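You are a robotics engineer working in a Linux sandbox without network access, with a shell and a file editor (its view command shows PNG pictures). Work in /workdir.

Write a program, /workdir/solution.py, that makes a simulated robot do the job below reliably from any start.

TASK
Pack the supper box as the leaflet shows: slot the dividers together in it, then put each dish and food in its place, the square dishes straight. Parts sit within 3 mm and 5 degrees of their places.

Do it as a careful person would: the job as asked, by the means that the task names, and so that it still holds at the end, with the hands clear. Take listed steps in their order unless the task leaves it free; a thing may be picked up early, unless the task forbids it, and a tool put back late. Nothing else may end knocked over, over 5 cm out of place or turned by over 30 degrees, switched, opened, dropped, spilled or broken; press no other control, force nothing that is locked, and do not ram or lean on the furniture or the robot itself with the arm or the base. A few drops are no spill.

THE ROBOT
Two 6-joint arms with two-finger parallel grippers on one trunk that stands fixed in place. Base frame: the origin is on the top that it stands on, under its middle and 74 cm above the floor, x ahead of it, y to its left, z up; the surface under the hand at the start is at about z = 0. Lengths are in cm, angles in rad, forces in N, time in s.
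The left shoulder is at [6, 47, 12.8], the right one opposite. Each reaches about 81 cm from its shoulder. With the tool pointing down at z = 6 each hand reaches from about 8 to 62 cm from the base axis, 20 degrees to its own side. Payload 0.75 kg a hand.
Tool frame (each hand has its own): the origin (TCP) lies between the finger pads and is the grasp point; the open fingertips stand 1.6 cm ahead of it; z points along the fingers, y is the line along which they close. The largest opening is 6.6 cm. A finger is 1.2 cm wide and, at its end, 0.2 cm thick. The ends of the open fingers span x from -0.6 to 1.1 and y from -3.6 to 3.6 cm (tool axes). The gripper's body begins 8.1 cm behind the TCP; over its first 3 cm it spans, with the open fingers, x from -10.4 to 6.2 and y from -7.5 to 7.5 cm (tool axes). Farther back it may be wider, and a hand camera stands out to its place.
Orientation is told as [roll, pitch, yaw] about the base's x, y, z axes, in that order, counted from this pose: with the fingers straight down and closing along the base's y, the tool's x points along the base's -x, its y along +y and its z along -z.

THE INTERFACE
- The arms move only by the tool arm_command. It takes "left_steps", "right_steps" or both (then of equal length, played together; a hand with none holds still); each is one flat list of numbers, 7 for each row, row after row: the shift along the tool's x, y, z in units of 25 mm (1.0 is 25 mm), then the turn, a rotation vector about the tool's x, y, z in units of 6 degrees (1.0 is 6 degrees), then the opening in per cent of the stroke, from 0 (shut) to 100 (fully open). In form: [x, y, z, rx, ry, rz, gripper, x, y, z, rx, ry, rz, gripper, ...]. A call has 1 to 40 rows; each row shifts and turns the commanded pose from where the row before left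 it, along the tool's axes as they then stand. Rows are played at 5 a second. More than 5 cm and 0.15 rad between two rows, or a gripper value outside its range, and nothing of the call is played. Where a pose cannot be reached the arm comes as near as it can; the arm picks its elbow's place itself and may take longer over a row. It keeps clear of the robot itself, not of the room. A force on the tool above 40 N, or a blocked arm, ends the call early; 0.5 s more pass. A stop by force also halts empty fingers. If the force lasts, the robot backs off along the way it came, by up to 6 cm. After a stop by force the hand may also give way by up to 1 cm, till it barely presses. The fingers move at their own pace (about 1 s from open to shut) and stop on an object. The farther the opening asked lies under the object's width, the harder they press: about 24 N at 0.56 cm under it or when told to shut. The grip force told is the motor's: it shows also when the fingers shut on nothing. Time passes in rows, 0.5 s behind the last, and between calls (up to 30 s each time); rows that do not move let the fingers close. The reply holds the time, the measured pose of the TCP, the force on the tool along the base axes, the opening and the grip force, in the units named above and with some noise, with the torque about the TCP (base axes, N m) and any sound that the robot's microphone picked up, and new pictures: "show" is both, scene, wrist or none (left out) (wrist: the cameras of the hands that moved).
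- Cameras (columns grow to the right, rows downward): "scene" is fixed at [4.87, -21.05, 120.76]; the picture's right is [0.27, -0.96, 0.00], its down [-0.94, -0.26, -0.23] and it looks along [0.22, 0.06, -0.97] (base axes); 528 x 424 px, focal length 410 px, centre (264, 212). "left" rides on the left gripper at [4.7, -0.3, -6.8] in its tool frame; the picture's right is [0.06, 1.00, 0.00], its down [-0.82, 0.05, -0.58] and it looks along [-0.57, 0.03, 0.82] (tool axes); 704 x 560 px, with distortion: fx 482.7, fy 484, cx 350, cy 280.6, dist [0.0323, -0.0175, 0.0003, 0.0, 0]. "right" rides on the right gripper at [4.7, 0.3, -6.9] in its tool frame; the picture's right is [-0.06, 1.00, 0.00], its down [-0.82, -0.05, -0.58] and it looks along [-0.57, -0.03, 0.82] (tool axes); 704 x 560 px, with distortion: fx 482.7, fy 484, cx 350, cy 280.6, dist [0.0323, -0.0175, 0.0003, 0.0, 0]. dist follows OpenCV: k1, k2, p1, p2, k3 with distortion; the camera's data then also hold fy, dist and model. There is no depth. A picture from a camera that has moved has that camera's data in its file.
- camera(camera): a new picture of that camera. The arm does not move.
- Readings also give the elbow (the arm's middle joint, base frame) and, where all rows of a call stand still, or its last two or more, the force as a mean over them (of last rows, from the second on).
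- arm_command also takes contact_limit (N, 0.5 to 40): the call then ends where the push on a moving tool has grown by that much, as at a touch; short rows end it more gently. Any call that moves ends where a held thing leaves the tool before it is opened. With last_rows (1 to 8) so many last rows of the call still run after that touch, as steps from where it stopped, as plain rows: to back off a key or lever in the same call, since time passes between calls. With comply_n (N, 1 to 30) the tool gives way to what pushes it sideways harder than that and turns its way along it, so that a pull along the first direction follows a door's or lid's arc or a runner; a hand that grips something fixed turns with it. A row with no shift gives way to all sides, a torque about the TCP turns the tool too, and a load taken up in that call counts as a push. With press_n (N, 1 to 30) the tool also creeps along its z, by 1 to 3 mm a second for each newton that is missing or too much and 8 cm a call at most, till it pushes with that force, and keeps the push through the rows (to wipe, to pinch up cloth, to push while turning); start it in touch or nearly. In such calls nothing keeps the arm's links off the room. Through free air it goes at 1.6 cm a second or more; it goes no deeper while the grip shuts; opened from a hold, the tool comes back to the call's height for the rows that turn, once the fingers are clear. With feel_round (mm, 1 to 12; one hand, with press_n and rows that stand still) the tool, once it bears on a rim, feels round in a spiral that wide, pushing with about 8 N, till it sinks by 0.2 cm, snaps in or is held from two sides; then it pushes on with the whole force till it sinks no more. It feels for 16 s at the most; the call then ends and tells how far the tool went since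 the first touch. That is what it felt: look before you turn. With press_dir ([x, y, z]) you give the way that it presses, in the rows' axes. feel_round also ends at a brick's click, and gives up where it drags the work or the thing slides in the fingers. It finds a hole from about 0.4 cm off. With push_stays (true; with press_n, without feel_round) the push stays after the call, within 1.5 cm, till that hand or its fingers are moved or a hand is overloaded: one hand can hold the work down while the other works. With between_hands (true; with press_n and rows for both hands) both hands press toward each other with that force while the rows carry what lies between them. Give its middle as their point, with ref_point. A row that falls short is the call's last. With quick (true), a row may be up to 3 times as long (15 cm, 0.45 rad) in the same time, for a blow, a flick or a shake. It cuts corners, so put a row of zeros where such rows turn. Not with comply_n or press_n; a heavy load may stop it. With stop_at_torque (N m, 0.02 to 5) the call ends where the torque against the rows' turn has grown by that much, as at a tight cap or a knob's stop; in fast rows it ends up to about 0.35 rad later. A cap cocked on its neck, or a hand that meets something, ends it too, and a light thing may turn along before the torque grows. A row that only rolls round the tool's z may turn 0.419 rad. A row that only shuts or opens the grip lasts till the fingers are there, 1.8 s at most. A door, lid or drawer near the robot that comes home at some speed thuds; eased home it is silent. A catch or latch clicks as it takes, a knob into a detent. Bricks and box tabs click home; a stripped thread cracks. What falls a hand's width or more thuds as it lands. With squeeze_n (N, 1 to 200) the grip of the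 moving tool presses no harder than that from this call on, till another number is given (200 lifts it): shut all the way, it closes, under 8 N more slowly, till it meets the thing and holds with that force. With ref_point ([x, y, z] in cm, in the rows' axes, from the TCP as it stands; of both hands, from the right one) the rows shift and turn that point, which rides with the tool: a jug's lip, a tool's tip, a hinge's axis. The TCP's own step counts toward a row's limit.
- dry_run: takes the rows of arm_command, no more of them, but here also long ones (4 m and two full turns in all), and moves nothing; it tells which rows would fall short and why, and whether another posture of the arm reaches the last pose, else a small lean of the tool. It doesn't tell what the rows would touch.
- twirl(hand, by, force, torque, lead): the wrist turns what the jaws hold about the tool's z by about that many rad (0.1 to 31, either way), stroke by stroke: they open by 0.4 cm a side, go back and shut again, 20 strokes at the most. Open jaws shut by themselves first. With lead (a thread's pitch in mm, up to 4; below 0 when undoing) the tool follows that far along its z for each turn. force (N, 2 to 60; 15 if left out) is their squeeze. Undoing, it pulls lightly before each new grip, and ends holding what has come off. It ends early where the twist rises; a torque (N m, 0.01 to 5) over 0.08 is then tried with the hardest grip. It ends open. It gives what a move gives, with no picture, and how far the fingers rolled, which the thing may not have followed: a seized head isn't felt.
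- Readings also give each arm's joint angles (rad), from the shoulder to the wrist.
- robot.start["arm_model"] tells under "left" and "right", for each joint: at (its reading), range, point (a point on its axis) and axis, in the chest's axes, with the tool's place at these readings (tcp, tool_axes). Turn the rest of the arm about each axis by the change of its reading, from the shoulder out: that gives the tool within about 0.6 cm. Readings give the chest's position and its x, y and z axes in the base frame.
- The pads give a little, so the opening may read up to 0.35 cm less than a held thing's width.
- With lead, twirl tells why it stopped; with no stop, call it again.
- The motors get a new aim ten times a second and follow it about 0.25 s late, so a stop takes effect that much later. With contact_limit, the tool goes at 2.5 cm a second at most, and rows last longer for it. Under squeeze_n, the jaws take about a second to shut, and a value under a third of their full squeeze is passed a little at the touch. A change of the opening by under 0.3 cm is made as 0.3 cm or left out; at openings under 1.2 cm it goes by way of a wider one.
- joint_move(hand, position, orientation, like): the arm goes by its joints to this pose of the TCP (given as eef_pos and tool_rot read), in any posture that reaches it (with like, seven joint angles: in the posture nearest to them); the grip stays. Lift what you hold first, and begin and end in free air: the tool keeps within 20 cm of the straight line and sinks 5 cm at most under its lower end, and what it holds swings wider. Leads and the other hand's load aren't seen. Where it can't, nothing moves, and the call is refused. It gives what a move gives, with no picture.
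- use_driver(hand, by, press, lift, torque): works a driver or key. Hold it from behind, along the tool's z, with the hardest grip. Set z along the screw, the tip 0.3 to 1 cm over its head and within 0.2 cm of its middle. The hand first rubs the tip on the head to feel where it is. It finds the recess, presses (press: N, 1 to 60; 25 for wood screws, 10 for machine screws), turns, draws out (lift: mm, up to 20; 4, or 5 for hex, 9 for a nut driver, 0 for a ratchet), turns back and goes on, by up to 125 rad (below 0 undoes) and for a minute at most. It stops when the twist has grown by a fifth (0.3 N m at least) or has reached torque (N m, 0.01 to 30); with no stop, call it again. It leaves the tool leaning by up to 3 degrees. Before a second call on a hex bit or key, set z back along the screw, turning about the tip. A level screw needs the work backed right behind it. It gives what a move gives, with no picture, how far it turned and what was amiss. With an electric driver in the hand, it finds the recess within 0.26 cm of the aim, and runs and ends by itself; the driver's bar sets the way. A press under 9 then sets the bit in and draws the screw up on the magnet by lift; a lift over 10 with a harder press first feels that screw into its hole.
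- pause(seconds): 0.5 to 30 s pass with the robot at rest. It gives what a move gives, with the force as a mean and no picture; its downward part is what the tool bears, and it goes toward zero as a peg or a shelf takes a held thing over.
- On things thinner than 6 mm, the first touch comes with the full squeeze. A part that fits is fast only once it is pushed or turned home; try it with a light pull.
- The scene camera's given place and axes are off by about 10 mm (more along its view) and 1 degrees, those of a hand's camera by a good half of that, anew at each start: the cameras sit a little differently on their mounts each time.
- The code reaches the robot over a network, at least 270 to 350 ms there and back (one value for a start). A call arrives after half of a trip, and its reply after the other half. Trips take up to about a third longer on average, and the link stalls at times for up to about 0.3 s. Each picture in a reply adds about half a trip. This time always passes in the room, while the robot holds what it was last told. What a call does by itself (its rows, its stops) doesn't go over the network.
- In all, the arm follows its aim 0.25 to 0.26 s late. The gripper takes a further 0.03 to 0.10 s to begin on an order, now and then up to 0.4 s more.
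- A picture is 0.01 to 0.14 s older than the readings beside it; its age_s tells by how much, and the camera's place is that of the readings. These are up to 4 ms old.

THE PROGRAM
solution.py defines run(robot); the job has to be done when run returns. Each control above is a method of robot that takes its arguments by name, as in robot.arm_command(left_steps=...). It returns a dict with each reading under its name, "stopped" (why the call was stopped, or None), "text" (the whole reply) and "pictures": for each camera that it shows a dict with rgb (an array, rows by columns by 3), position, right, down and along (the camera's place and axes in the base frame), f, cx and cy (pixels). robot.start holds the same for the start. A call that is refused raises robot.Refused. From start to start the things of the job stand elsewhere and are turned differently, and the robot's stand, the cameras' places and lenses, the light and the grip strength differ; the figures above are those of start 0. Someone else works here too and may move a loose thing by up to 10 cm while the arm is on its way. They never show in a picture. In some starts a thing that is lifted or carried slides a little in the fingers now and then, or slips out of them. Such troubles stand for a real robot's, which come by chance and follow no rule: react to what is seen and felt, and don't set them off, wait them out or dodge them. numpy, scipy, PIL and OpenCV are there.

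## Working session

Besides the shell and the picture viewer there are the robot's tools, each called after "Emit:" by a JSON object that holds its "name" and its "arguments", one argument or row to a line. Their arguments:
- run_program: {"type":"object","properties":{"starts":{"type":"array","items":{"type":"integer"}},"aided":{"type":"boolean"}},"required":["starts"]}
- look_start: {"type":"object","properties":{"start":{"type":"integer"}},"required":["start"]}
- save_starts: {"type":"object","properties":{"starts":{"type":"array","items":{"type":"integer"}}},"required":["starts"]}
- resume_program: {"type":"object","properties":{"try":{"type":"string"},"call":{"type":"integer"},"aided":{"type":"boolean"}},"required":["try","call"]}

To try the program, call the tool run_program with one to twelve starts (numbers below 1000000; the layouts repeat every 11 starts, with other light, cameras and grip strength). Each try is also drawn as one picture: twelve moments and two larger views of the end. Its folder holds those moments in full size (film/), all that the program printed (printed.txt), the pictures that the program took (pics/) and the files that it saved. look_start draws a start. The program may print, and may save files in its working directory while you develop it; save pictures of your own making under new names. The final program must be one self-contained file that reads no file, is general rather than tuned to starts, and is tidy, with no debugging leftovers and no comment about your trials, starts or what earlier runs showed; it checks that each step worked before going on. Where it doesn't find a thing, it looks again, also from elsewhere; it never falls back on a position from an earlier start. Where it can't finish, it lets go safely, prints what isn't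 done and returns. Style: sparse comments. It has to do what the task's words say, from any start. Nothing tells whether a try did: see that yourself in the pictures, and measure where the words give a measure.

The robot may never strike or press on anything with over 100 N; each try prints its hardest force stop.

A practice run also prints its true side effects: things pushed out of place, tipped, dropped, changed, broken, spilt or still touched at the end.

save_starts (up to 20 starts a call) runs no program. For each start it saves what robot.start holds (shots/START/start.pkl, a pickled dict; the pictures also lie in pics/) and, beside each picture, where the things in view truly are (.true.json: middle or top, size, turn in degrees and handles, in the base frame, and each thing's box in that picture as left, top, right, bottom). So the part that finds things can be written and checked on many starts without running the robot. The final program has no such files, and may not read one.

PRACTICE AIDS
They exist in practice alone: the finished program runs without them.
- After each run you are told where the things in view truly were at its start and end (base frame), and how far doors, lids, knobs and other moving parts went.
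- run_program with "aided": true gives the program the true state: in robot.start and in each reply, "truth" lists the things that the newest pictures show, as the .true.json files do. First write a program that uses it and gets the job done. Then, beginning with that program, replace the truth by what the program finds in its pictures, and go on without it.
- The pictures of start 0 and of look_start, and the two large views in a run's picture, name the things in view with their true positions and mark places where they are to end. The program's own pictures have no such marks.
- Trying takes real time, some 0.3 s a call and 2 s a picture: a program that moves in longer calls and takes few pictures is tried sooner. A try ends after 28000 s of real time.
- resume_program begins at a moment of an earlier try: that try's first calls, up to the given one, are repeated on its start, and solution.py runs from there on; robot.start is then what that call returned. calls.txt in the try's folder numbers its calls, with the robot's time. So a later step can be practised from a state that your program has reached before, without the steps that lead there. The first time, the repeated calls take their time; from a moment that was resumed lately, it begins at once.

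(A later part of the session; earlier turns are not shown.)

```bash
cd /workdir; cat src/50_things.py
```

```text
# ---------------------------------------------------------------- things

ANY = (-999, 999)
BLUE, GREEN, YELLOW = ((205, 270), (0.2, 2), ANY), ((52, 160), (0.2, 2), ANY), ((37, 60), (0.5, 2), (0.6, 9))
WHITE, PINK, RED = (ANY, (-1, 0.24), (0.6, 9)), ((-40, 16), (0.09, 0.42), (0.7, 9)), ((-20, 4), (0.4, 2), ANY)
ORANGE, OCHRE = ((13, 24.5), (0.42, 2), (0.85, 9)), ((32.5, 41), (0.44, 0.75), (0.7, 9))
BROWN, CREAM, BLACK = ((12, 28), (0.25, 2), (0.25, 0.95)), ((34, 46), (0.2, 0.5), (0.85, 9)), (ANY, ANY, (-1, 0.48))
UMBER, PAPER, GLOSS = ((0, 50), ANY, (0, 0.75)), (ANY, (-1, 0.13), (0.7, 9)), (ANY, ANY, ANY, (-1, 0.25))


def lathe(*profile):
    """A round body from its radii at some heights."""
    angles = np.arange(40) * np.pi / 20
    return np.vstack([np.c_[r * np.cos(angles), r * np.sin(angles), np.full(40, z)] for r, z in profile])


def square(*profile):
    return np.vstack([grid((-r, r), (-r, r), [z]) for r, z in profile])


def pillow(size, radius=0.0):
    ball = unit(grid(*[(0, 0.41, 1)] * 3)[1:]) * radius + np.array(size) / 2 - radius
    return np.unique(np.vstack([ball * signs for signs in corners((2, 2, 2))]), axis=0) + [0, 0, size[2] / 2]


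class Kind:
    """A shape of convex, coloured parts, with its origin in the middle of its bounds.

    It looks the same after a turn by period degrees, and may lie in one of the falls (attitude, odds)."""

    def __init__(self, name, period, falls, parts, marks=(), walls=0, floors=(0, 1.2), screens=(), sheen=None):
        self.name, self.period, self.floors, self.sheen = name, period * DEG, floors, sheen
        self.rests = [(np.eye(4), 1), *falls]
        self.size = np.ptp(np.vstack([part for part, _ in parts]), axis=0)
        self.parts = [(part - [0, 0, self.size[2] / 2], colour) for part, colour in [*parts, *marks]]
        self.solids, self.screens, self.hollow = len(parts), list(screens), walls > 0
        self.points = np.vstack([part for part, _ in self.parts])
        self.radius = length(self.points).max()
        x, y, z = self.size / 2
        self.hull = grid(np.linspace(-x, x, int(x) + 2), (-y, y), (-z, z))
        self.blocks = [block(0, 0, 0, x, y, z) if period else block(0, 0, 0, x, z)]
        if walls:
            self.blocks = [(turn(Z, k * 2 * np.pi / walls) @ shift(x - 0.16), np.array([0.16, x * np.tan(np.pi / walls), z]))
                           for k in range(walls)]

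    def foot(self, pose):
        return moved(pose, self.points)[:, 2].min()

    def resting(self, pose, floor):
        return shift(z=floor - self.foot(pose)) @ pose

    def outline(self, pose, count, blocks=(), marks=True):
        """Points, tangents and part numbers of the edges that a camera sees of the shape at this pose."""
        parts = [part for part, _ in self.parts[:None if marks else self.solids]]
        spacing = 2 * np.pi * min(self.radius, 7) / length(pose[:3, 3]) / count
        pieces, fronts = [], []
        for k in np.argsort([length(moved(pose, part).mean(0)) for part in parts]):
            pixels = np.float32(project(np.eye(3), moved(pose, parts[k])) * 500)
            ring = parts[k][cv2.convexHull(pixels, returnPoints=False)[:, 0]]
            runs, rays = np.roll(ring, -1, 0) - ring, unit(moved(pose, ring))
            planes = np.cross(rays, np.roll(rays, -1, 0))
            ends = np.cumsum(length(planes))
            places = np.arange(spacing / 2, ends[-1], spacing)
            side = np.searchsorted(ends, places)
            points = ring[side] + runs[side] * (1 - (ends[side] - places) / length(planes)[side])[:, None]
            seen = ~blocked([*blocks, *carried(pose, self.screens)], np.zeros((1, 3)), moved(pose, points))
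            for front in fronts:
                seen &= (unit(moved(pose, points)) @ front.T).min(1) < -0.005
            fronts.append(unit(planes))
            pieces.append((points[seen], unit(runs[side])[seen], np.full(seen.sum(), k)))
        return map(np.concatenate, zip(*pieces))

    def tints(self, view, pixels, parts):
        """How well the pixels, a row for each point, have the colour of that point's part."""
        fit = np.zeros(pixels.shape[:2], np.float32)
        for k in np.unique(parts):
            fit[parts == k] = sample(tint(view, self.sheen or self.parts[k][1]), pixels[parts == k])
        return fit

    def match(self, view, pose, reach, blocks=()):
        points, tangents, parts = self.outline(pose, 40 + 12 * min(self.radius, 7), blocks)

        def strength(lines, colours):
            step, outward = colours[:, 4:] - colours[:, :-4], 2.5 * (lines[:, 2:3] - lines[:, :1])
            inside, outside = (self.tints(view, lines[:, 2:-2] + way * outward, parts) for way in (-1, 1))
            rise = np.sqrt(length(2 * step - step.mean(2, keepdims=True)) / 7)
            return rise * (1 + (inside - outside) * (0.8 if reach > 3 else 0.3))

        return view.match(pose, points, tangents, reach, strength)

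    def sides(self, view, pose, steps, width, blocks, marks):
        """Colour fit just inside and just outside the outline for each shift, where it is seen, and the parts."""
        back = inverse(view.camera)
        count = (20 + 3 * min(self.radius, 7)) * np.clip(0.3 / width, 0.5, 2)
        points, tangents, parts = self.outline(back @ pose, count, carried(back, blocks), marks)
        points, tangents = moved(back @ pose, points), tangents @ (back @ pose)[:3, :3].T
        pixels = project(view.lens, points[:, None] + steps @ back[:3, :3].T)
        outward = (unit(np.cross(tangents, points))[:, :2] * width * view.lens[0, 0] / points[:, 2:])[:, None]
        seen = ~marked(view.hidden, pixels) & (points[:, 2:] > 2)
        return self.tints(view, pixels - outward, parts), self.tints(view, pixels + outward, parts), seen, parts

    def contrast(self, views, pose, steps, width=0.3, blocks=(), fees=0.0):
        """How well the right colours end at the outline, at the best shift of the pose, and that pose."""
        total, count = 0, 0
        for view in views:
            inside, outside, seen, _ = self.sides(view, pose, steps, width, blocks, False)
            total, count = total + ((inside - outside) * seen).sum(0), count + np.maximum(seen.sum(0), 0.7 * len(seen))
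        scores = total / np.maximum(count, 1) - fees
        return scores.max(), shift(*steps[scores.argmax()]) @ pose

    def colouring(self, views, pose, blocks=()):
        """How well each colour shows, in the part where it shows best."""
        samples = [self.sides(view, pose, np.zeros((1, 3)), 0.13, blocks, True) for view in views]
        inside, _, seen, parts = map(np.concatenate, zip(*samples))
        inside, parts, best = inside[seen], parts[seen[:, 0]], {}
        for k in np.unique(parts):
            colour = self.parts[k][1]
            best[colour] = max(best.get(colour, 0), min(1, 2 * inside[parts == k].mean()))
        return np.mean([*best.values()] or [0])

    def fit(self, views, pose, spread, reaches, blocks=(), play=0.04, frame=np.eye(4)):
        """Returns the fitted pose and the share of the outline that lies on edges."""
        screens = {view: carried(inverse(view.camera), blocks) for view in views}
        return refine(pose, spread, reaches, [(view, view.camera) for view in views],
                      lambda view, at, reach: self.match(view, at, reach, screens[view]), play, frame)[:2]

    def confirm(self, views, pose, blocks):
        """Fits the shape at rest close to a pose; returns a score up to 1 and the pose."""
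        pose, share = self.fit(views, pose, [1, 1, 0.06, 0.01, 0.01, 0.3], (9, 5, 3, 3), blocks)
        if 0.3 < share < 0.8 and len(views) > 1:
            loose = [1, 1, 0.6] + [0.8 / self.radius] * 3
            leaning, better = self.fit(views, pose, loose, (9, 9, 5, 3, 3), blocks)
            pose, share = (leaning, better - 0.12) if better - 0.12 > share else (pose, share)
        contrast, _ = self.contrast(views, pose, np.zeros((1, 3)), blocks=blocks)
        _, odds = max(self.rests, key=lambda rest: np.abs(rest[0][2, :2]) @ np.abs(pose[2, :2]) + rest[0][2, 2] * pose[2, 2])
        spine = moved(pose, np.linspace(-0.45, 0.45, 9)[:, None] * self.size * [1, 0, 0])
        odds *= (self.hollow or np.median(distance_to(blocks, spine[:, None])) > 0.2) and self.foot(pose) > -0.7
        return odds * share * self.colouring(views, pose, blocks) * min(1, 0.4 + 1.5 * contrast), pose

    def align(self, views, near, attitude, floor, blocks):
        """The best contrast and pose at rest in an attitude, about a level pose."""
        stages = [(np.arange(0, max(self.period if abs(attitude[2, 2]) > 0.5 else 2 * np.pi, 0.02) - 0.01, 15 * DEG), 2, 2)]
        if self.radius > 6:
            stages = [(np.array([-3, 0, 3]) * DEG, 7, 5), (np.arange(-2, 3) * DEG, 2, 1)]
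        for yaws, along, across in stages:
            steps = grid(np.linspace(-along, along, 17), np.arange(-across, across + 0.1, 0.25), [0]) @ near[:3, :3].T
            poses = [self.resting(near @ turn(Z, yaw) @ attitude, floor) for yaw in yaws]
            contrast, pose = max((self.contrast(views, pose, steps, blocks=blocks) for pose in poses), key=first)
            near = flat(*pose[:2, 3], heading(pose))
        return contrast, pose

    def seek(self, views, near, blocks=(), floors=None):
        """The best score and pose of the shape at rest about a level pose."""
        best = 0, None
        for (attitude, odds), floor in itertools.product(self.rests, floors or self.floors):
            contrast, pose = self.align(views, near, attitude, floor, blocks) if best[0] < odds else (0, None)
            if contrast > 0.1:
                best = max(best, self.confirm(views, pose, blocks), key=first)
        return best

    def spot(self, views, blocks, count, within=True):
        """Scores and poses at the likeliest places in a part of the map, the best first."""
        height, found = self.size[2] * 0.6 + min(self.floors), []
        for colour, part in {colour: part for part, colour in self.parts[self.solids - 1::-1]}.items():
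            charts, seen = map(np.array, zip(*[view.from_above(tint(view, colour), height) for view in views]))
            weights = np.array([view.weight(MAP) for view in views]) * seen
            chart = (charts * weights).sum(0) / (weights.sum(0) + 0.1) * within
            chart[distance_to(blocks, MAP[..., None, :] + [0, 0, 1.7]) < 0] = 0
            extent = np.ptp(part, axis=0)[:2]
            size = np.maximum(0.8 * extent, extent - 1.2) + 0.4
            for near in rectangles(chart, size, 1.8, 1 if self.radius < 6 else 45, count):
                chosen = best_views(views, moved(near, corners(self.size * [0.7, 0.7, 0])) + [0, 0, height], blocks)
                for yaw in (0, np.pi)[:1 + (self.period > 4)] if chosen else ():
                    found.append(self.seek(chosen, near @ turn(Z, yaw), blocks))
        return sorted([pair for pair in found if pair[0]], key=first, reverse=True)


def best_views(views, points, blocks, count=3):
    worth = [view.weight(points).mean() * (view.sees(points) & ~blocked(blocks, view.camera[None, :3, 3], points)).mean() ** 3
             for view in views]
    return [views[k] for k in np.argsort(worth)[::-1][:count] if worth[k] > 0.15 * max(worth)]


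def dish(name, colour, rim):
    return Kind(name, 90, [(ON_SIDE, 0.6), (UPSIDE_DOWN, 0.65)], [(square((2.45, 0), (2.84, 1.78)), colour)],
                [(square((2.81, 1.79)), rim), (square((2.58, 1.8)), colour)], walls=4)


ON_SIDE, ON_END, UPSIDE_DOWN = turn(X, np.pi / 2), turn(Y, np.pi / 2), turn(X, np.pi)
WHITE_DISH, GREEN_DISH = dish('white dish', WHITE, BLUE), dish('green dish', GREEN, UMBER)
BOWL = Kind('blue bowl', 0, [(ON_SIDE, 0.7), (UPSIDE_DOWN, 0.8)],
            [(lathe((1.98, 0), (2.41, 0.44), (2.79, 2.45), (2.74, 2.5)), BLUE)], walls=8)
RADISH = Kind('radish', 0, [(ON_SIDE, 0.95)], [(lathe((1.52, 0), (1.75, 0.26), (1.75, 2.84), (1.52, 3.1)), OCHRE)])
SALMON = Kind('salmon', 180, [(ON_SIDE, 0.85), (ON_END, 0.85)], [(pillow((4.02, 2.63, 2.3), 0.45), ORANGE)])
OMELETTE = Kind('omelette', 180, [(ON_SIDE, 0.85), (ON_END, 0.85)], [(pillow((3.8, 2.8, 2.42), 0.53), YELLOW)])
RICE = Kind('rice cake', 0, [(ON_SIDE, 0.8), (UPSIDE_DOWN, 0.7)],
            [(lathe((2.53, 0), (2.69, 0.34), (2.69, 2.63), (2.54, 2.89)), WHITE),
             (lathe((0.28, 2.85), (0.66, 3.03), (0.81, 3.31), (0.66, 3.59), (0.28, 3.78)), RED)])
POT = Kind('soy pot', 0, [(ON_SIDE, 0.95)],
           [(lathe((1.51, 0), (1.87, 0.38), (1.87, 3.18), (1.7, 3.68)), BROWN),
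            (lathe((1.78, 3.68), (1.78, 4.1)), CREAM), (lathe((0.27, 4.1), (0.5, 4.92)), BROWN)])
SWEET = Kind('bean sweet', 0, [(UPSIDE_DOWN, 0.8)],
             [(lathe((1.8, 0), (2.39, 0.45), (2.43, 1.1), (2.27, 1.9), (1.66, 2.6), (0.8, 2.98), (0.1, 3.1)), PINK)])
LONG_DIVIDER, SHORT_DIVIDER = (
    Kind(name, 180, [(ON_SIDE, 0.9)], [(pillow((span, 0.6, 3.6)), BLACK)], floors=(0, 0.6, 1.6, BOX_HEIGHT), sheen=GLOSS)
    for name, span in (('long divider', 26.8), ('short divider', 17.8)))


def match_divider(kind, view, pose, reach, blocks):
    """Matches the edges of an upright divider that its gloss does not blur: the far one on top, and those of the near face."""
    eye, (x, y, z) = inverse(pose)[:3, 3], kind.size / 2
    side, slant = 1 if eye[1] > 0 else -1, np.arctan2(abs(eye[1]), eye[2])
    edges = [((0.3 - x, -y, z), (x - 0.3, -y, z), -LESS_RED)]
    if slant < 4 * DEG:
        edges.append(((x - 0.3, y, z), (0.3 - x, y, z), -LESS_RED))
    if slant > 15 * DEG:
        edges.append(((x - 0.8, y, -z), (0.8 - x, y, -z), REDDER))
        edges += [((way * x, y, way * z), (way * x, y, -way * z), REDDER) for way in (1, -1) if way * eye[0] < x + 0.5] * 3
    segments = [(*(np.array([start, end]) * [1, side, 1])[::-side], weights) for start, end, weights in edges]
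    return view.match_segments(pose, segments, 0.3, reach, carried(inverse(view.camera @ pose), blocks))


def fit_divider(kind, views, start, roll, blocks):
    """The pose of an upright divider, the share of its outline on edges, and how many times an end shows clearly."""
    pose, share, matches = refine(start, [0.6, 0.4, 0.4, roll, 0.06, 0.03], (25, 12, 6, 3, 3), [(view, view.camera) for view in views],
                                  functools.partial(match_divider, kind, blocks=blocks), 0.02, level(start))
    ends = [match.points[np.abs(match.misses(inverse(view.camera) @ pose)) < 2, 0] for view, match in zip(views, matches)]
    return pose, share, sum((way * along > kind.size[0] / 2 - 0.01).sum() > 11 for along in ends for way in (1, -1))


NOTCHES = {LONG_DIVIDER: grid((-4.6, 4.6), [0], (0.5, 0.9, 1.3)), SHORT_DIVIDER: grid([0], [0], (-0.5, -0.9, -1.3))}


def notched(kind, views, pose):
    """How much lighter than the divider around them the places of its notches are."""
    points = moved(pose, NOTCHES[kind][:, None] + grid(np.linspace(-1.2, 1.2, 13), [0], [0]))
    lines = np.vstack([sample(view.rgb[..., 0], view.pixels(points)) * view.sees(points).all(1)[:, None] for view in views])
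    return (lines[:, 4:-4].max(1) - np.maximum(lines[:, 0], lines[:, -1]).astype(float)).mean()


RACK_SLOTS = ((LONG_DIVIDER, 4.45), (SHORT_DIVIDER, 0), (SHORT_DIVIDER, -4.45))
RACK = block(0, 0, -1.6, 7.5, 6.1, 0.8)
FULL_RACK = Kind('rack', 360, [], [(pillow(kind.size) + [0, y, 0], BLACK) for kind, y in RACK_SLOTS],
                 floors=(0.6,), screens=[RACK])
BOARD = Kind('board', 180, [], [(pillow((25, 17, 1.2), 0.2), CREAM)], floors=(0,))
LEAFLET = Kind('leaflet', 360, [], [(np.array([[x, y, z] for x in (-21, 21) for y, z in ((-9.6, 0), (4.3, 26.2))]), PAPER)])
LEAFLET_STAND = [(shift(y=-2.65) @ turn(X, 62 * DEG) @ shift(z=-2), np.array([21.2, 15, 2.1])), block(0, 4, -3, 21.2, 6, 10)]


def spot_leaflet(views):
    """The pose of the leaflet, which faces the robot from the far side, and the share of its outline seen."""
    pose = shift(65, -5, 13.3)
    for reach in ((15, 36), (7.5, 7.5)):
        steps = grid(*[np.arange(-far, far + 1, 1.5) for far in reach], [0])
        _, pose = max((LEAFLET.contrast(views, flat(*pose[:2, 3], yaw * DEG, 13.3), steps, 1.2)
                       for yaw in range(-115, -64, 5)), key=first)
    views = sorted(views, key=lambda view: -LEAFLET.contrast([view], pose, np.zeros((1, 3)), 1.2)[0])[:5]
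    return LEAFLET.fit(views, pose, [2, 2, 0, 0, 0, 0.1], (25, 12, 6, 3), play=0.1)
```

```bash
cd /workdir; cat src/60_motion.py src/70_job.py
```

```text
# ---------------------------------------------------------------- moving and looking

TRAVEL_HEIGHT = 7.0
POLE = [block(0, 0, 60, 2.5, 60), block(0, 0, 2, 5, 2.5)]
BEHIND_POLE = [block(-10, 0, 60, 10, 4, 60)]
STANDS = [part for y in (47, -47) for part in (block(6, y, 8, 5.5, 8), block(6, y, 1, 9.7, 1.5))]
BACK_OF_TABLE = [block(66, 0, 14, 17, 90, 14)]
PANTRY_CORNERS = [block(74, 52, 5, 10, 20, 5), block(74, -62, 10, 10, 21, 10.5)]
TABLE = grid(np.arange(2, 72, 4), np.arange(-70, 54, 4), [1.5])


class Cell:
    """The two arms and what stands in their way."""

    def __init__(self, robot):
        self.arms = [Arm(robot, 'left'), Arm(robot, 'right')]
        self.random = np.random.default_rng(0)
        self.furniture = BACK_OF_TABLE
        self.box = None

    def other(self, arm):
        return self.arms[arm is self.arms[0]]

    def nearer(self, point):
        return sorted(self.arms, key=lambda arm: length(arm.shoulder[:3, 3] - point))

    def leeway(self, centres, radii):
        return np.minimum(distance_to(self.furniture + POLE + BEHIND_POLE, centres, radii),
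                          distance_to(STANDS, centres[..., :-6, :], radii[:-6]))

    def room(self, arm, joints, floor=TRAVEL_HEIGHT, mate=None):
        """How far the arm is, at these joints, from the floor level, the furniture and the other arm."""
        centres, radii = arm.balls(joints)
        room = np.minimum(self.leeway(centres, radii), reserve(joints)) - 1.4
        others, sizes = self.other(arm).balls(mate)
        squares = ((centres ** 2).sum(-1)[..., None] + (others ** 2).sum(-1)[..., None, :]
                   - 2 * centres @ np.swapaxes(others, -1, -2))
        room = np.minimum(room, (np.sqrt(np.abs(squares)) - radii[:, None] - sizes).min((-1, -2)) - 2)
        return np.minimum(room, (centres[..., 2] - radii).min(-1) - floor)

    def route(self, arm, goal):
        """Joint positions that lead to goal through free air, or None."""
        def folded(joints, share):
            return joints + share * (PARKED - joints) * [0, 1, 1, 1, 1, 0]

        start = arm.joints
        rooms = self.room(arm, np.array([start, goal])) - 0.2
        middle = (start + goal) / 2
        ways = [[]] + [[folded(middle, share)] for share in (0.15, 0.3, 0.6)]
        ways += [[folded(start, share), folded(goal, share)] for share in (0.2, 0.5, 1)]
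        for near in ([middle], [folded(start, 0.3), folded(goal, 0.3)]):
            ways += list(near + self.random.normal(0, 0.45, (60, len(near), 6)) * [1, 0.6, 0.6, 1, 1, 2])
        for way in ways:
            stops = [start, *way, goal]
            joints = np.vstack([np.linspace(a, b, int(np.abs(b - a).max() / 0.06) + 4)[1:]
                                for a, b in zip(stops, stops[1:])])
            needed = np.minimum(np.clip(rooms.min(), -1.3, 0), rooms[0] + 8 * np.abs(joints - start).max(1))
            if all(map(within_limits, way)) and outreach(joints).min() > 6 and (self.room(arm, joints) > needed).all():
                return stops[1:]
        return None

    def travel(self, arm, goal):
        way = self.route(arm, goal)
        if way is None and self.park(self.other(arm)):
            way = self.route(arm, goal)
        if way is None:
            raise Trouble(f'the {arm.name} arm has no free way')
        arm.follow(way, 2.5 if arm.held else 4.0)
        arm.swing()

    def park(self, arm):
        """Folds an empty arm away; tells whether it moved."""
        way = None if arm.held or np.abs(arm.joints - PARKED).max() < 0.1 else self.route(arm, PARKED)
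        if way:
            arm.follow(way, 4.0)
        return bool(way)

    def viewpoints(self, arm, points, distance, elevation, blocks=(), count=1500, targets=None):
        """Random joint positions that aim the camera at the targets, with the points that each sees."""
        targets = points.mean(0)[None] if targets is None else targets
        azimuth, roll = self.random.uniform(-np.pi, np.pi, (2, count))
        cameras = turn(Z, azimuth) @ turn(Y, np.pi / 2 + self.random.uniform(*elevation, count) * DEG) @ turn(Z, roll)
        cameras[:, :3, 3] = (self.random.choice(targets, count)
                             - self.random.uniform(*distance, (count, 1)) * cameras[:, :3, 2])
        cameras = cameras @ turn(X, -self.random.uniform(0.02, 0.25, count))
        joints = arm.solve(cameras @ inverse(arm.mount))
        good = within_limits(joints) & (distance_to(STANDS, moved(cameras @ inverse(arm.mount), GRIPPER[:, :3])) > 9)
        joints, cameras = joints[good], cameras[good]
        seen = ~marked(finger_mask(arm, FULL_OPENING, 20), project(arm.lens, moved(inverse(cameras), points)))
        eyes = cameras[:, None, :3, 3]
        seen &= ~blocked([*blocks, *POLE], eyes, points[None])
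        centres, radii = self.other(arm).balls()
        for centre, radius in zip(centres[radii > 0], radii[radii > 0]):
            part = np.clip(((centre - eyes) * (points - eyes)).sum(2) / ((points - eyes) ** 2).sum(2), 0, 1)
            seen &= length(eyes + part[..., None] * (points - eyes) - centre) > radius + 0.5
        return joints, cameras, seen

    def snap(self, arm):
        view = arm.picture()
        self.other(arm).read(arm.reply)
        view.mate = self.other(arm).joints
        view.hide(self.other(arm))
        return view

    def visit(self, arm, joints, costs):
        """Takes a picture from the cheapest of the joint positions that can be reached."""
        order = np.argsort(costs)[:300]
        order = order[np.isfinite(costs[order])]
        for k in order[self.room(arm, joints[order]) > 0.5][:4] if len(order) else ():
            way = self.route(arm, joints[k])
            if way:
                arm.jaws = FULL_OPENING
                try:
                    arm.follow(way, 4.0)
                    return self.snap(arm)
                except Trouble as trouble:
                    print(f'Looking round: {trouble}.')
        return None

    def look(self, arm, points, distance, elevation, blocks=(), unlike=None, axis=np.zeros(3)):
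        """Takes a picture of the points, from another side (of axis) than the view unlike; None if it cannot."""
        joints, cameras, seen = self.viewpoints(arm, points, distance, elevation, [*blocks, *self.furniture])
        rays, across = cameras[:, :3, 3] - points.mean(0), np.eye(3) - np.outer(axis, axis)
        costs = 10 * (1 - seen.mean(1)) + 0.25 * length(joints - arm.joints) + 0.06 * length(rays)
        if unlike:
            costs += 4 * np.maximum(unit(rays @ across) @ unit((unlike.camera[:3, 3] - points.mean(0)) @ across), 0.3)
        return self.visit(arm, joints, np.where(seen.mean(1) > 0.4, costs, np.inf))

    def survey(self, count, views=()):
        """Adds pictures from high up, count for each arm, of the parts of the table seen least."""
        views = list(views)
        for arm in self.arms:
            self.park(self.other(arm))
            side = TABLE[TABLE[:, 1] * np.sign(arm.shoulder[1, 3]) > -12]
            for _ in range(count):
                joints, cameras, seen = self.viewpoints(arm, side, (38, 56), (50, 90), count=3000, targets=side)
                lack = np.maximum(1 - sum(view.weight(side) * view.sees(side) for view in views), 0.05)
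                gain = np.minimum(view_weight(cameras[:, None, :3, 3] - side) * seen, lack).sum(1)
                views += filter(None, [self.visit(arm, joints, 2 * length(joints - arm.joints) - gain)])
        return views

    def calibration_poses(self, arm, count):
        """Views of the box that differ as much as can be, in a short order."""
        joints, _, seen = self.viewpoints(arm, moved(self.box, BOX_RIM), (24, 48), (38, 90), self.furniture, 5000)
        joints = joints[np.argsort(-seen.mean(1))[:max((seen.mean(1) > 0.7).sum(), 60)][:400]]
        joints = joints[self.room(arm, joints) > 3]
        if len(joints) < count:
            raise Trouble(f'the {arm.name} arm cannot look at the box')
        scaled = joints * [3, 1.5, 1.5, 1, 1, 0.6]
        chosen = [0]
        while len(chosen) < count:
            chosen.append(length(scaled[:, None] - scaled[chosen]).min(1).argmax())
        poses, rest = [arm.joints], list(joints[chosen])
        while rest:
            poses.append(rest.pop(length(np.array(rest) - poses[-1]).argmin()))
        return poses[1:]

    def calibrate(self):
        """Calibrates both arms on the box and returns the pictures taken, or None if they do not agree."""
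        for arm in self.arms:
            arm.set_errors(np.zeros(18))
        views, sightings = self.survey(3), []
        fingers = {arm: measure_fingers([view for view in views if view.arm is arm]) for arm in self.arms}
        self.box = spot_box(views)
        if self.box is None:
            return None
        for arm in self.arms[::-1]:
            self.park(self.other(arm))
            own = []
            for joints in self.calibration_poses(arm, 10):
                for view in filter(None, [self.visit(arm, joints[None], np.zeros(1))]):
                    views.append(view)
                    own += filter(None, [sight_box(view, self.box)])
                    self.box = adjust([arm], self.box, own, fingers) if own else self.box
            if len(own) < 6:
                return None
            sightings += own
            fingers[arm] = measure_fingers([view for view in views if view.arm is arm])
            balance([view for view in views if view.arm is arm])
        self.box = adjust(self.arms, self.box, sightings, fingers)
        misfits = [np.median(np.abs(matches.misses(inverse(view.camera) @ self.box))) for view, matches in sightings]
        for view in views:
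            view.hide(self.other(view.arm))
        note('calibrated', self.box, len(sightings), max(misfits))
        return views if sorted(misfits)[-2] < 2 else None

# ---------------------------------------------------------------- the job

def grips(width, height, depth, offsets=(0,), attitude=np.eye(4), fee=0.0):
    """Tool poses in a thing's frame that reach depth beyond a point at height, with their widths and costs."""
    return [(attitude @ shift(along, 0, height) @ pointing(0, tilt * DEG) @ shift(z=depth), width,
             fee + ((tilt + 7 * along) / (15 if along else 35)) ** 2)
            for along in offsets for tilt in (0, 15, -15, 30, -30, 40, -40, 50, -50)]


class Thing:
    """Something to be packed: its place in the box, the ways to grip it, and where it was last seen."""

    def __init__(self, kind, x, y, raised, squeeze, ways, yaw=0.0):
        self.kind, self.squeeze = kind, squeeze
        self.place = flat(x, y, yaw, BOX_FLOOR + raised + kind.size[2] / 2)
        self.spins = turn(Z, np.arange(0, 6.28, kind.period or 15 * DEG))
        if kind is RADISH:
            self.spins = np.vstack([self.spins, self.spins @ UPSIDE_DOWN])
        tools, self.widths, self.fees = map(np.array, zip(*ways))
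        self.grips = self.spins @ tools[:, None]
        self.divider = kind in (LONG_DIVIDER, SHORT_DIVIDER)
        # A divider is let go while it still stands proud, and only from a grip at its middle.
        self.drop = shift(z=2.4 * self.divider)
        self.ends = grid((-kind.size[0] / 2, kind.size[0] / 2), [0], [-kind.size[2] / 2])
        self.pose, self.sure, self.done, self.tries = None, False, False, 0


def supper():
    """The things in the order of the leaflet."""
    def dish_grips(width, rim, depth):
        return grips(width, rim, depth) + grips(width - 0.2, 0, 0.4, attitude=UPSIDE_DOWN, fee=6)

    def slice_grips(kind):
        return grips(kind.size[1], 0.3, 0.25) + grips(kind.size[0], 0.3, 0.25, attitude=turn(Z, np.pi / 2), fee=0.7)

    def round_grips(width, height):
        return grips(width, height, 0.3) + grips(width, -height, 0.3, attitude=UPSIDE_DOWN, fee=6)

    def strip_grips(*offsets):
        """By the faces from the top edge or, if it lies flat, by both edges."""
        return grips(0.6, 0.7, 0.7, offsets[:3]) + [
            way for side in (ON_SIDE, inverse(ON_SIDE)) for depth, fee in ((0.15, 3), (-0.1, 5))
            for way in grips(3.6, 0, depth, offsets, side, fee)]

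    long, short = strip_grips(0, 6, -6, 11, -11), strip_grips(0, 6, -6)
    column, row, dish_floor = 9.2, 4.65, 0.52
    return [Thing(LONG_DIVIDER, 0, 0, 0, 200, long),
            Thing(SHORT_DIVIDER, -4.6, 0, 0, 200, short, np.pi / 2),
            Thing(SHORT_DIVIDER, 4.6, 0, 0, 200, short, np.pi / 2),
            Thing(GREEN_DISH, column, row, 0, 10, dish_grips(5.6, 0.9, 0.6)),
            Thing(WHITE_DISH, 0, row, 0, 10, dish_grips(5.6, 0.9, 0.6)),
            Thing(BOWL, -column, row, 0, 10, dish_grips(5.3, 1.25, 0.8)),
            Thing(OMELETTE, column, row, dish_floor, 4, slice_grips(OMELETTE)),
            Thing(SALMON, 0, row, dish_floor, 4, slice_grips(SALMON)),
            Thing(RADISH, -column, row, dish_floor, 4, grips(3.5, 0.85, 0.3)),
            Thing(SWEET, column, -row, 0, 4, round_grips(4.8, -0.3)),
            Thing(POT, 0, -row, 0, 8, round_grips(3.75, -0.15)),
            Thing(RICE, -column, -row, 0, 4, round_grips(5.25, -0.1))]


def strain(arm, tools):
    """How hard it is for an arm to come down to each tool pose; inf where it cannot."""
    joints, slant = arm.solve(np.array([tools, shift(z=TRAVEL_HEIGHT) @ tools])), np.abs(tools[..., 2, 1])
    good = within_limits(joints).all(0) & (np.ptp(joints, axis=0).max(-1) < 1) & (slant < 0.75)
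    return np.where(good, stiffness(joints).sum(0) + 20 * slant ** 2, np.inf)


def stiffness(joints):
    """A cost that grows toward the ends of the joints' ranges."""
    return np.exp(np.minimum(np.abs(joints - (JOINT_LOW + JOINT_HIGH) / 2) - (JOINT_HIGH - JOINT_LOW) / 2, 1) / 0.15).sum(-1)


def cheapest(costs):
    return np.unravel_index(np.argmin(costs), np.shape(costs))


class Finder(Cell):
    """Keeps track of the box and the things."""

    def __init__(self, robot):
        super().__init__(robot)
        self.things, self.fixtures = supper(), []

    def obstacles(self, but=None, sure=False):
        things = [thing for thing in self.things if thing is not but and thing.pose is not None and thing.sure >= sure]
        return (carried(self.box, BOX_WALLS) + self.fixtures
                + [part for thing in things for part in carried(thing.pose, thing.kind.blocks)])

    def in_box(self, pose):
        return (np.abs((inverse(self.box) @ pose)[:2, 3]) < np.array(BOX_INSIDE) / 2 + 1).all()

    def miss(self, thing):
        """The shift and turn of a thing from its place."""
        steps = np.array([offset(self.box @ thing.place @ spin, thing.pose) for spin in thing.spins])
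        return steps[length(steps[:, 3:]).argmin()]

    def slotted(self, thing, pose):
        """For each end of a divider at a pose, whether it is in its slot or in the mouth of it."""
        along, across, height = moved(inverse(self.box @ thing.place) @ pose, thing.ends).T
        depth = SLOT_DEPTH / 2 - height
        return ((np.abs(np.abs(along) - thing.ends[1, 0]) < 1.5) & (np.abs(across) < np.minimum(0.13 + depth, 0.35))
                & (depth > -0.05) & thing.divider & (lean(pose) < 20 * DEG))

    def in_place(self, thing):
        """What has been put right more often is judged by limits nearer to those of the task."""
        step, slack = self.miss(thing), min(0.14 + 0.035 * thing.tries, 0.29)
        note('miss', thing.kind.name, step[:3], step[3:] / DEG, thing.tries)
        if thing.divider:
            return self.slotted(thing, thing.pose).all() and moved(thing.pose, thing.ends)[:, 2].max() < BOX_FLOOR + slack
        return (length(step[:2]) < slack and abs(step[2]) < 0.4 and length(step[3:5]) < 12 * DEG
                and abs(step[5]) * bool(thing.kind.period) < 16 * slack * DEG)

    def awkwardness(self, box):
        """How hard the places are to reach; the box looks the same from both ends."""
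        return sum(min((strain(arm, box @ thing.place @ thing.grips).min(1) + thing.fees * thing.widths).min()
                       for arm in self.arms) for thing in self.things[3:])

    def take_stock(self):
        """Calibrates, then notes where everything seems to be."""
        views = self.calibrate() or self.calibrate() or self.calibrate()
        if not views:
            raise Trouble('the arms could not be calibrated on the box')
        self.box = min(self.box, self.box @ turn(Z, np.pi), key=self.awkwardness)
        leaflet, share = spot_leaflet(views)
        if share < 0.6:
            views = self.survey(3, views)
            leaflet, share = spot_leaflet(views)
        note('leaflet', leaflet, share)
        stand = carried(leaflet, LEAFLET_STAND)
        if share > 0.4:
            self.furniture = stand + PANTRY_CORNERS
        taken = [(self.box, np.array([14.4, 9.9, BOX_HEIGHT]))] + stand + PANTRY_CORNERS + POLE + STANDS
        for _, pose in BOARD.spot(views, taken, 2)[:1]:
            self.fixtures += carried(pose, BOARD.blocks)
        for score, pose in FULL_RACK.spot(views, taken, 4)[:1]:
            note('rack', pose, score)
            self.fixtures += carried(pose, [RACK])
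            taken += carried(pose, FULL_RACK.blocks)
            for thing, (_, y) in zip(self.things, RACK_SLOTS):
                thing.pose = pose @ shift(y=y)
        found = [(score, thing, pose) for thing in self.things[3:] for score, pose in thing.kind.spot(views, taken, 6)]
        for _, thing, pose in sorted(found, key=first, reverse=True):
            if thing.pose is None and all(other.pose is None or length((other.pose - pose)[:2, 3]) > 3
                                          for other in self.things):
                thing.pose = pose
        for thing in self.things[3:]:
            try:
                self.locate(thing)
            except Trouble as trouble:
                print(f'Taking stock: {trouble}.')

    def anchor(self, view):
        """Corrects the camera pose of a picture by the box in it."""
        screens = [part for thing in self.things if thing.pose is not None and not thing.divider
                   for part in carried(thing.pose, thing.kind.blocks)]
        screens += [(arm.load(), arm.held.kind.size / 2) for arm in self.arms if arm.held]
        screens = carried(inverse(self.box), screens)
        divided = all(thing.pose is not None and self.in_box(thing.pose) for thing in self.things[:3])
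        seen, share, matches = refine(self.box, [0.4, 0.4, 0.15, 0.005, 0.005, 0.012], (25, 12, 6, 3, 3), [(view, view.camera)],
                                      functools.partial(match_box, blocks=screens, divided=divided))
        step = offset(self.box, seen)
        note('anchor', view, share, matches[0].sought, step[:3], step[3:] / DEG)
        if share < 0.4 or length(step[:2]) > 1 or abs(step[5]) > 3 * DEG:
            self.find_box()
            raise Trouble('the box was not where it had been')
        view.correction = self.box @ inverse(seen)

    def flank(self, arm, kind, pose, slant):
        """Takes a picture of a divider at the box from about this slant to its plane, with its ends clear of the rim."""
        ends = moved(pose, grid((-1, 1), [0], (-0.7, 0, 0.7)) * kind.size / 2)
        points = np.vstack([ends, moved(pose, kind.hull), moved(self.box, BOX_RIM)])
        joints, cameras, seen = self.viewpoints(arm, points, (18, 36), (25, 90), self.furniture, 6000)
        eyes, rims = cameras[:, None, :3, 3], [(at, half + 0.25) for at, half in carried(self.box, BOX_TOPS)]
        plain = seen[:, :len(ends)] & ~blocked(rims, ends[None], 2 * ends - eyes)
        eyes = moved(inverse(pose), eyes[:, 0])
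        costs = (np.abs(np.arctan2(eyes[:, 1], eyes[:, 2]) - slant) / 0.12 + 8 * (1 - seen.mean(1)) + 4 * (1 - plain.mean(1))
                 + 0.08 * length(eyes) + 0.15 * length(joints - arm.joints))
        return self.visit(arm, joints, np.where(seen.mean(1) > 0.45, costs, np.inf))

    def flanks(self, arm, thing, pose):
        """Anchored pictures of a divider at the box from both sides, with all else that is black masked."""
        side = np.copysign(DEG, (arm.shoulder - pose)[:3, 3] @ pose[:3, 1])
        self.park(self.other(arm))
        for view in filter(None, (self.flank(arm, thing.kind, pose, side * slant) for slant in (52, 18, -38, -55, 40, 25))):
            self.anchor(view)
            for (at, half), top in zip(carried(self.box, BOX_WALLS), carried(self.box, BOX_TOPS)):
                view.cover([(at, half) if (view.camera - at)[:2, 3] @ (at - self.box)[:2, 3] > 0 else top])
            for other in self.things[:3]:
                if other is not thing and other.done:
                    view.cover(carried(other.pose, other.kind.blocks))
            yield view

    def as_read(self, view, pose):
        """Where a pose in the box lies by the readings of the arm that took the picture."""
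        if self.in_box(pose):
            self.anchor(view)
        return inverse(view.correction) @ pose

    def move_box(self, box):
        for thing in self.things:
            if thing.pose is not None and self.in_box(thing.pose):
                thing.pose = box @ inverse(self.box) @ thing.pose
        self.box = box

    def follow_box(self, views):
        """Takes the box to be where anchored pictures show it; returns the change."""
        drift = np.mean([offset(self.box, inverse(view.correction) @ self.box) for view in views], 0)
        change = self.box @ flat(*drift[[0, 1, 5]]) @ inverse(self.box)
        self.move_box(change @ self.box)
        return change

    def find_box(self):
        arms = [arm for arm in self.nearer(self.box[:3, 3]) if not arm.held]
        for spread in (1, 1.5):
            views = self.inspect(moved(self.box, BOX_RIM * [spread, spread, 1]), 32 * spread, arms, [])
            for start in filter(np.any, [self.box, spot_box(views)]) if views else ():
                start = start @ turn(Z, np.pi * (start[:2, 0] @ self.box[:2, 0] < 0))
                box, share, _ = refine(start, [2, 2, 0, 0, 0, 0.1], (45, 25, 12, 6, 3, 3),
                                       [(view, view.camera) for view in views], match_box, 0.1)
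                note('find_box', share, offset(self.box, box))
                if share > 0.6:
                    return self.move_box(box)
        raise Trouble('the box was not found again')

    def inspect(self, points, distance, arms, blocks, axis=np.zeros(3)):
        """Two pictures of the points from different sides, or none."""
        for elevation, farther in ((60, 8), (35, 22)):
            for arm in arms:
                self.park(self.other(arm))
                top = self.look(arm, points, (distance, distance + farther), (elevation, 90), blocks)
                side = top and self.look(arm, points, (distance, distance + 20), (35, 75), blocks, top, axis)
                if side:
                    return [top, side]
        return []

    def examine(self, thing, pose):
        """Looks for a thing at and around a pose; tells whether it is there."""
        kind, blocks, boxed = thing.kind, self.obstacles(thing, sure=not thing.divider), self.in_box(pose)
        arms = self.nearer(pose[:3, 3])
        if self.slotted(thing, pose).any():
            views = list(itertools.islice(self.flanks(arms[0], thing, pose), 3))
            starts = righted(pose) @ turn(Y, -np.arcsin(pose[2, 0])), self.box @ thing.place
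            fits = [fit_divider(kind, views, start, 0.01, blocks) for start in starts if len(views) > 1]
            options = [(share * kind.colouring(views, found, blocks), found) for found, share, _ in fits]
            note('options', *[x for option in options for x in option])
        else:
            views = self.inspect(moved(pose, corners(kind.size + [1.5, 1.5, 0])), 18 + 0.45 * kind.size[0], arms, blocks,
                                 pose[:3, 0] * thing.divider)
            for view in views if boxed else ():
                self.anchor(view)
            options = [kind.confirm(views, pose, blocks)] if views else []
        if not options:
            return False
        if max(options, key=first)[0] < (0.5 if boxed else 0.75):
            options += kind.spot(views, blocks, 2, length(MAP - pose[:3, 3]) < 14)
        score, found = max(options, key=first)
        note('examine', kind, views, score, found)
        if score < 0.4:
            return False
        if thing.divider and lean(found) > 50 * DEG:
            note('notches', notched(kind, views, found), notched(kind, views, found @ UPSIDE_DOWN))
            found = max(found, found @ UPSIDE_DOWN, key=functools.partial(notched, kind, views))
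        thing.pose, thing.sure = found, length((found - pose)[:3, 3]) < 3
        self.follow_box(views)
        return True

    def guesses(self, thing):
        """Where a thing may be: where it was last, else nearby, else anywhere on the table."""
        last = thing.pose
        if last is not None:
            yield last
        for count in (0, 2, 4)[last is None:]:
            views = self.survey(count) if count else self.inspect(last[:3, 3] + grid((-12, 0, 12), (-12, 0, 12), [0]), 36,
                                                                  self.nearer(last[:3, 3]), [])
            spots = thing.kind.spot(views, self.obstacles(thing, sure=not thing.divider), 6) if views else []
            yield from [pose for score, pose in spots if score > 0.2][:1 + count]

    def locate(self, thing):
        empty = []
        for pose in self.guesses(thing):
            if sum(length((pose - other)[:2, 3]) < 3 for other in empty) < 2:
                if self.examine(thing, pose):
                    return
                empty.append(pose)
        thing.pose = None
        raise Trouble(f'the {thing.kind.name} was not found')
```

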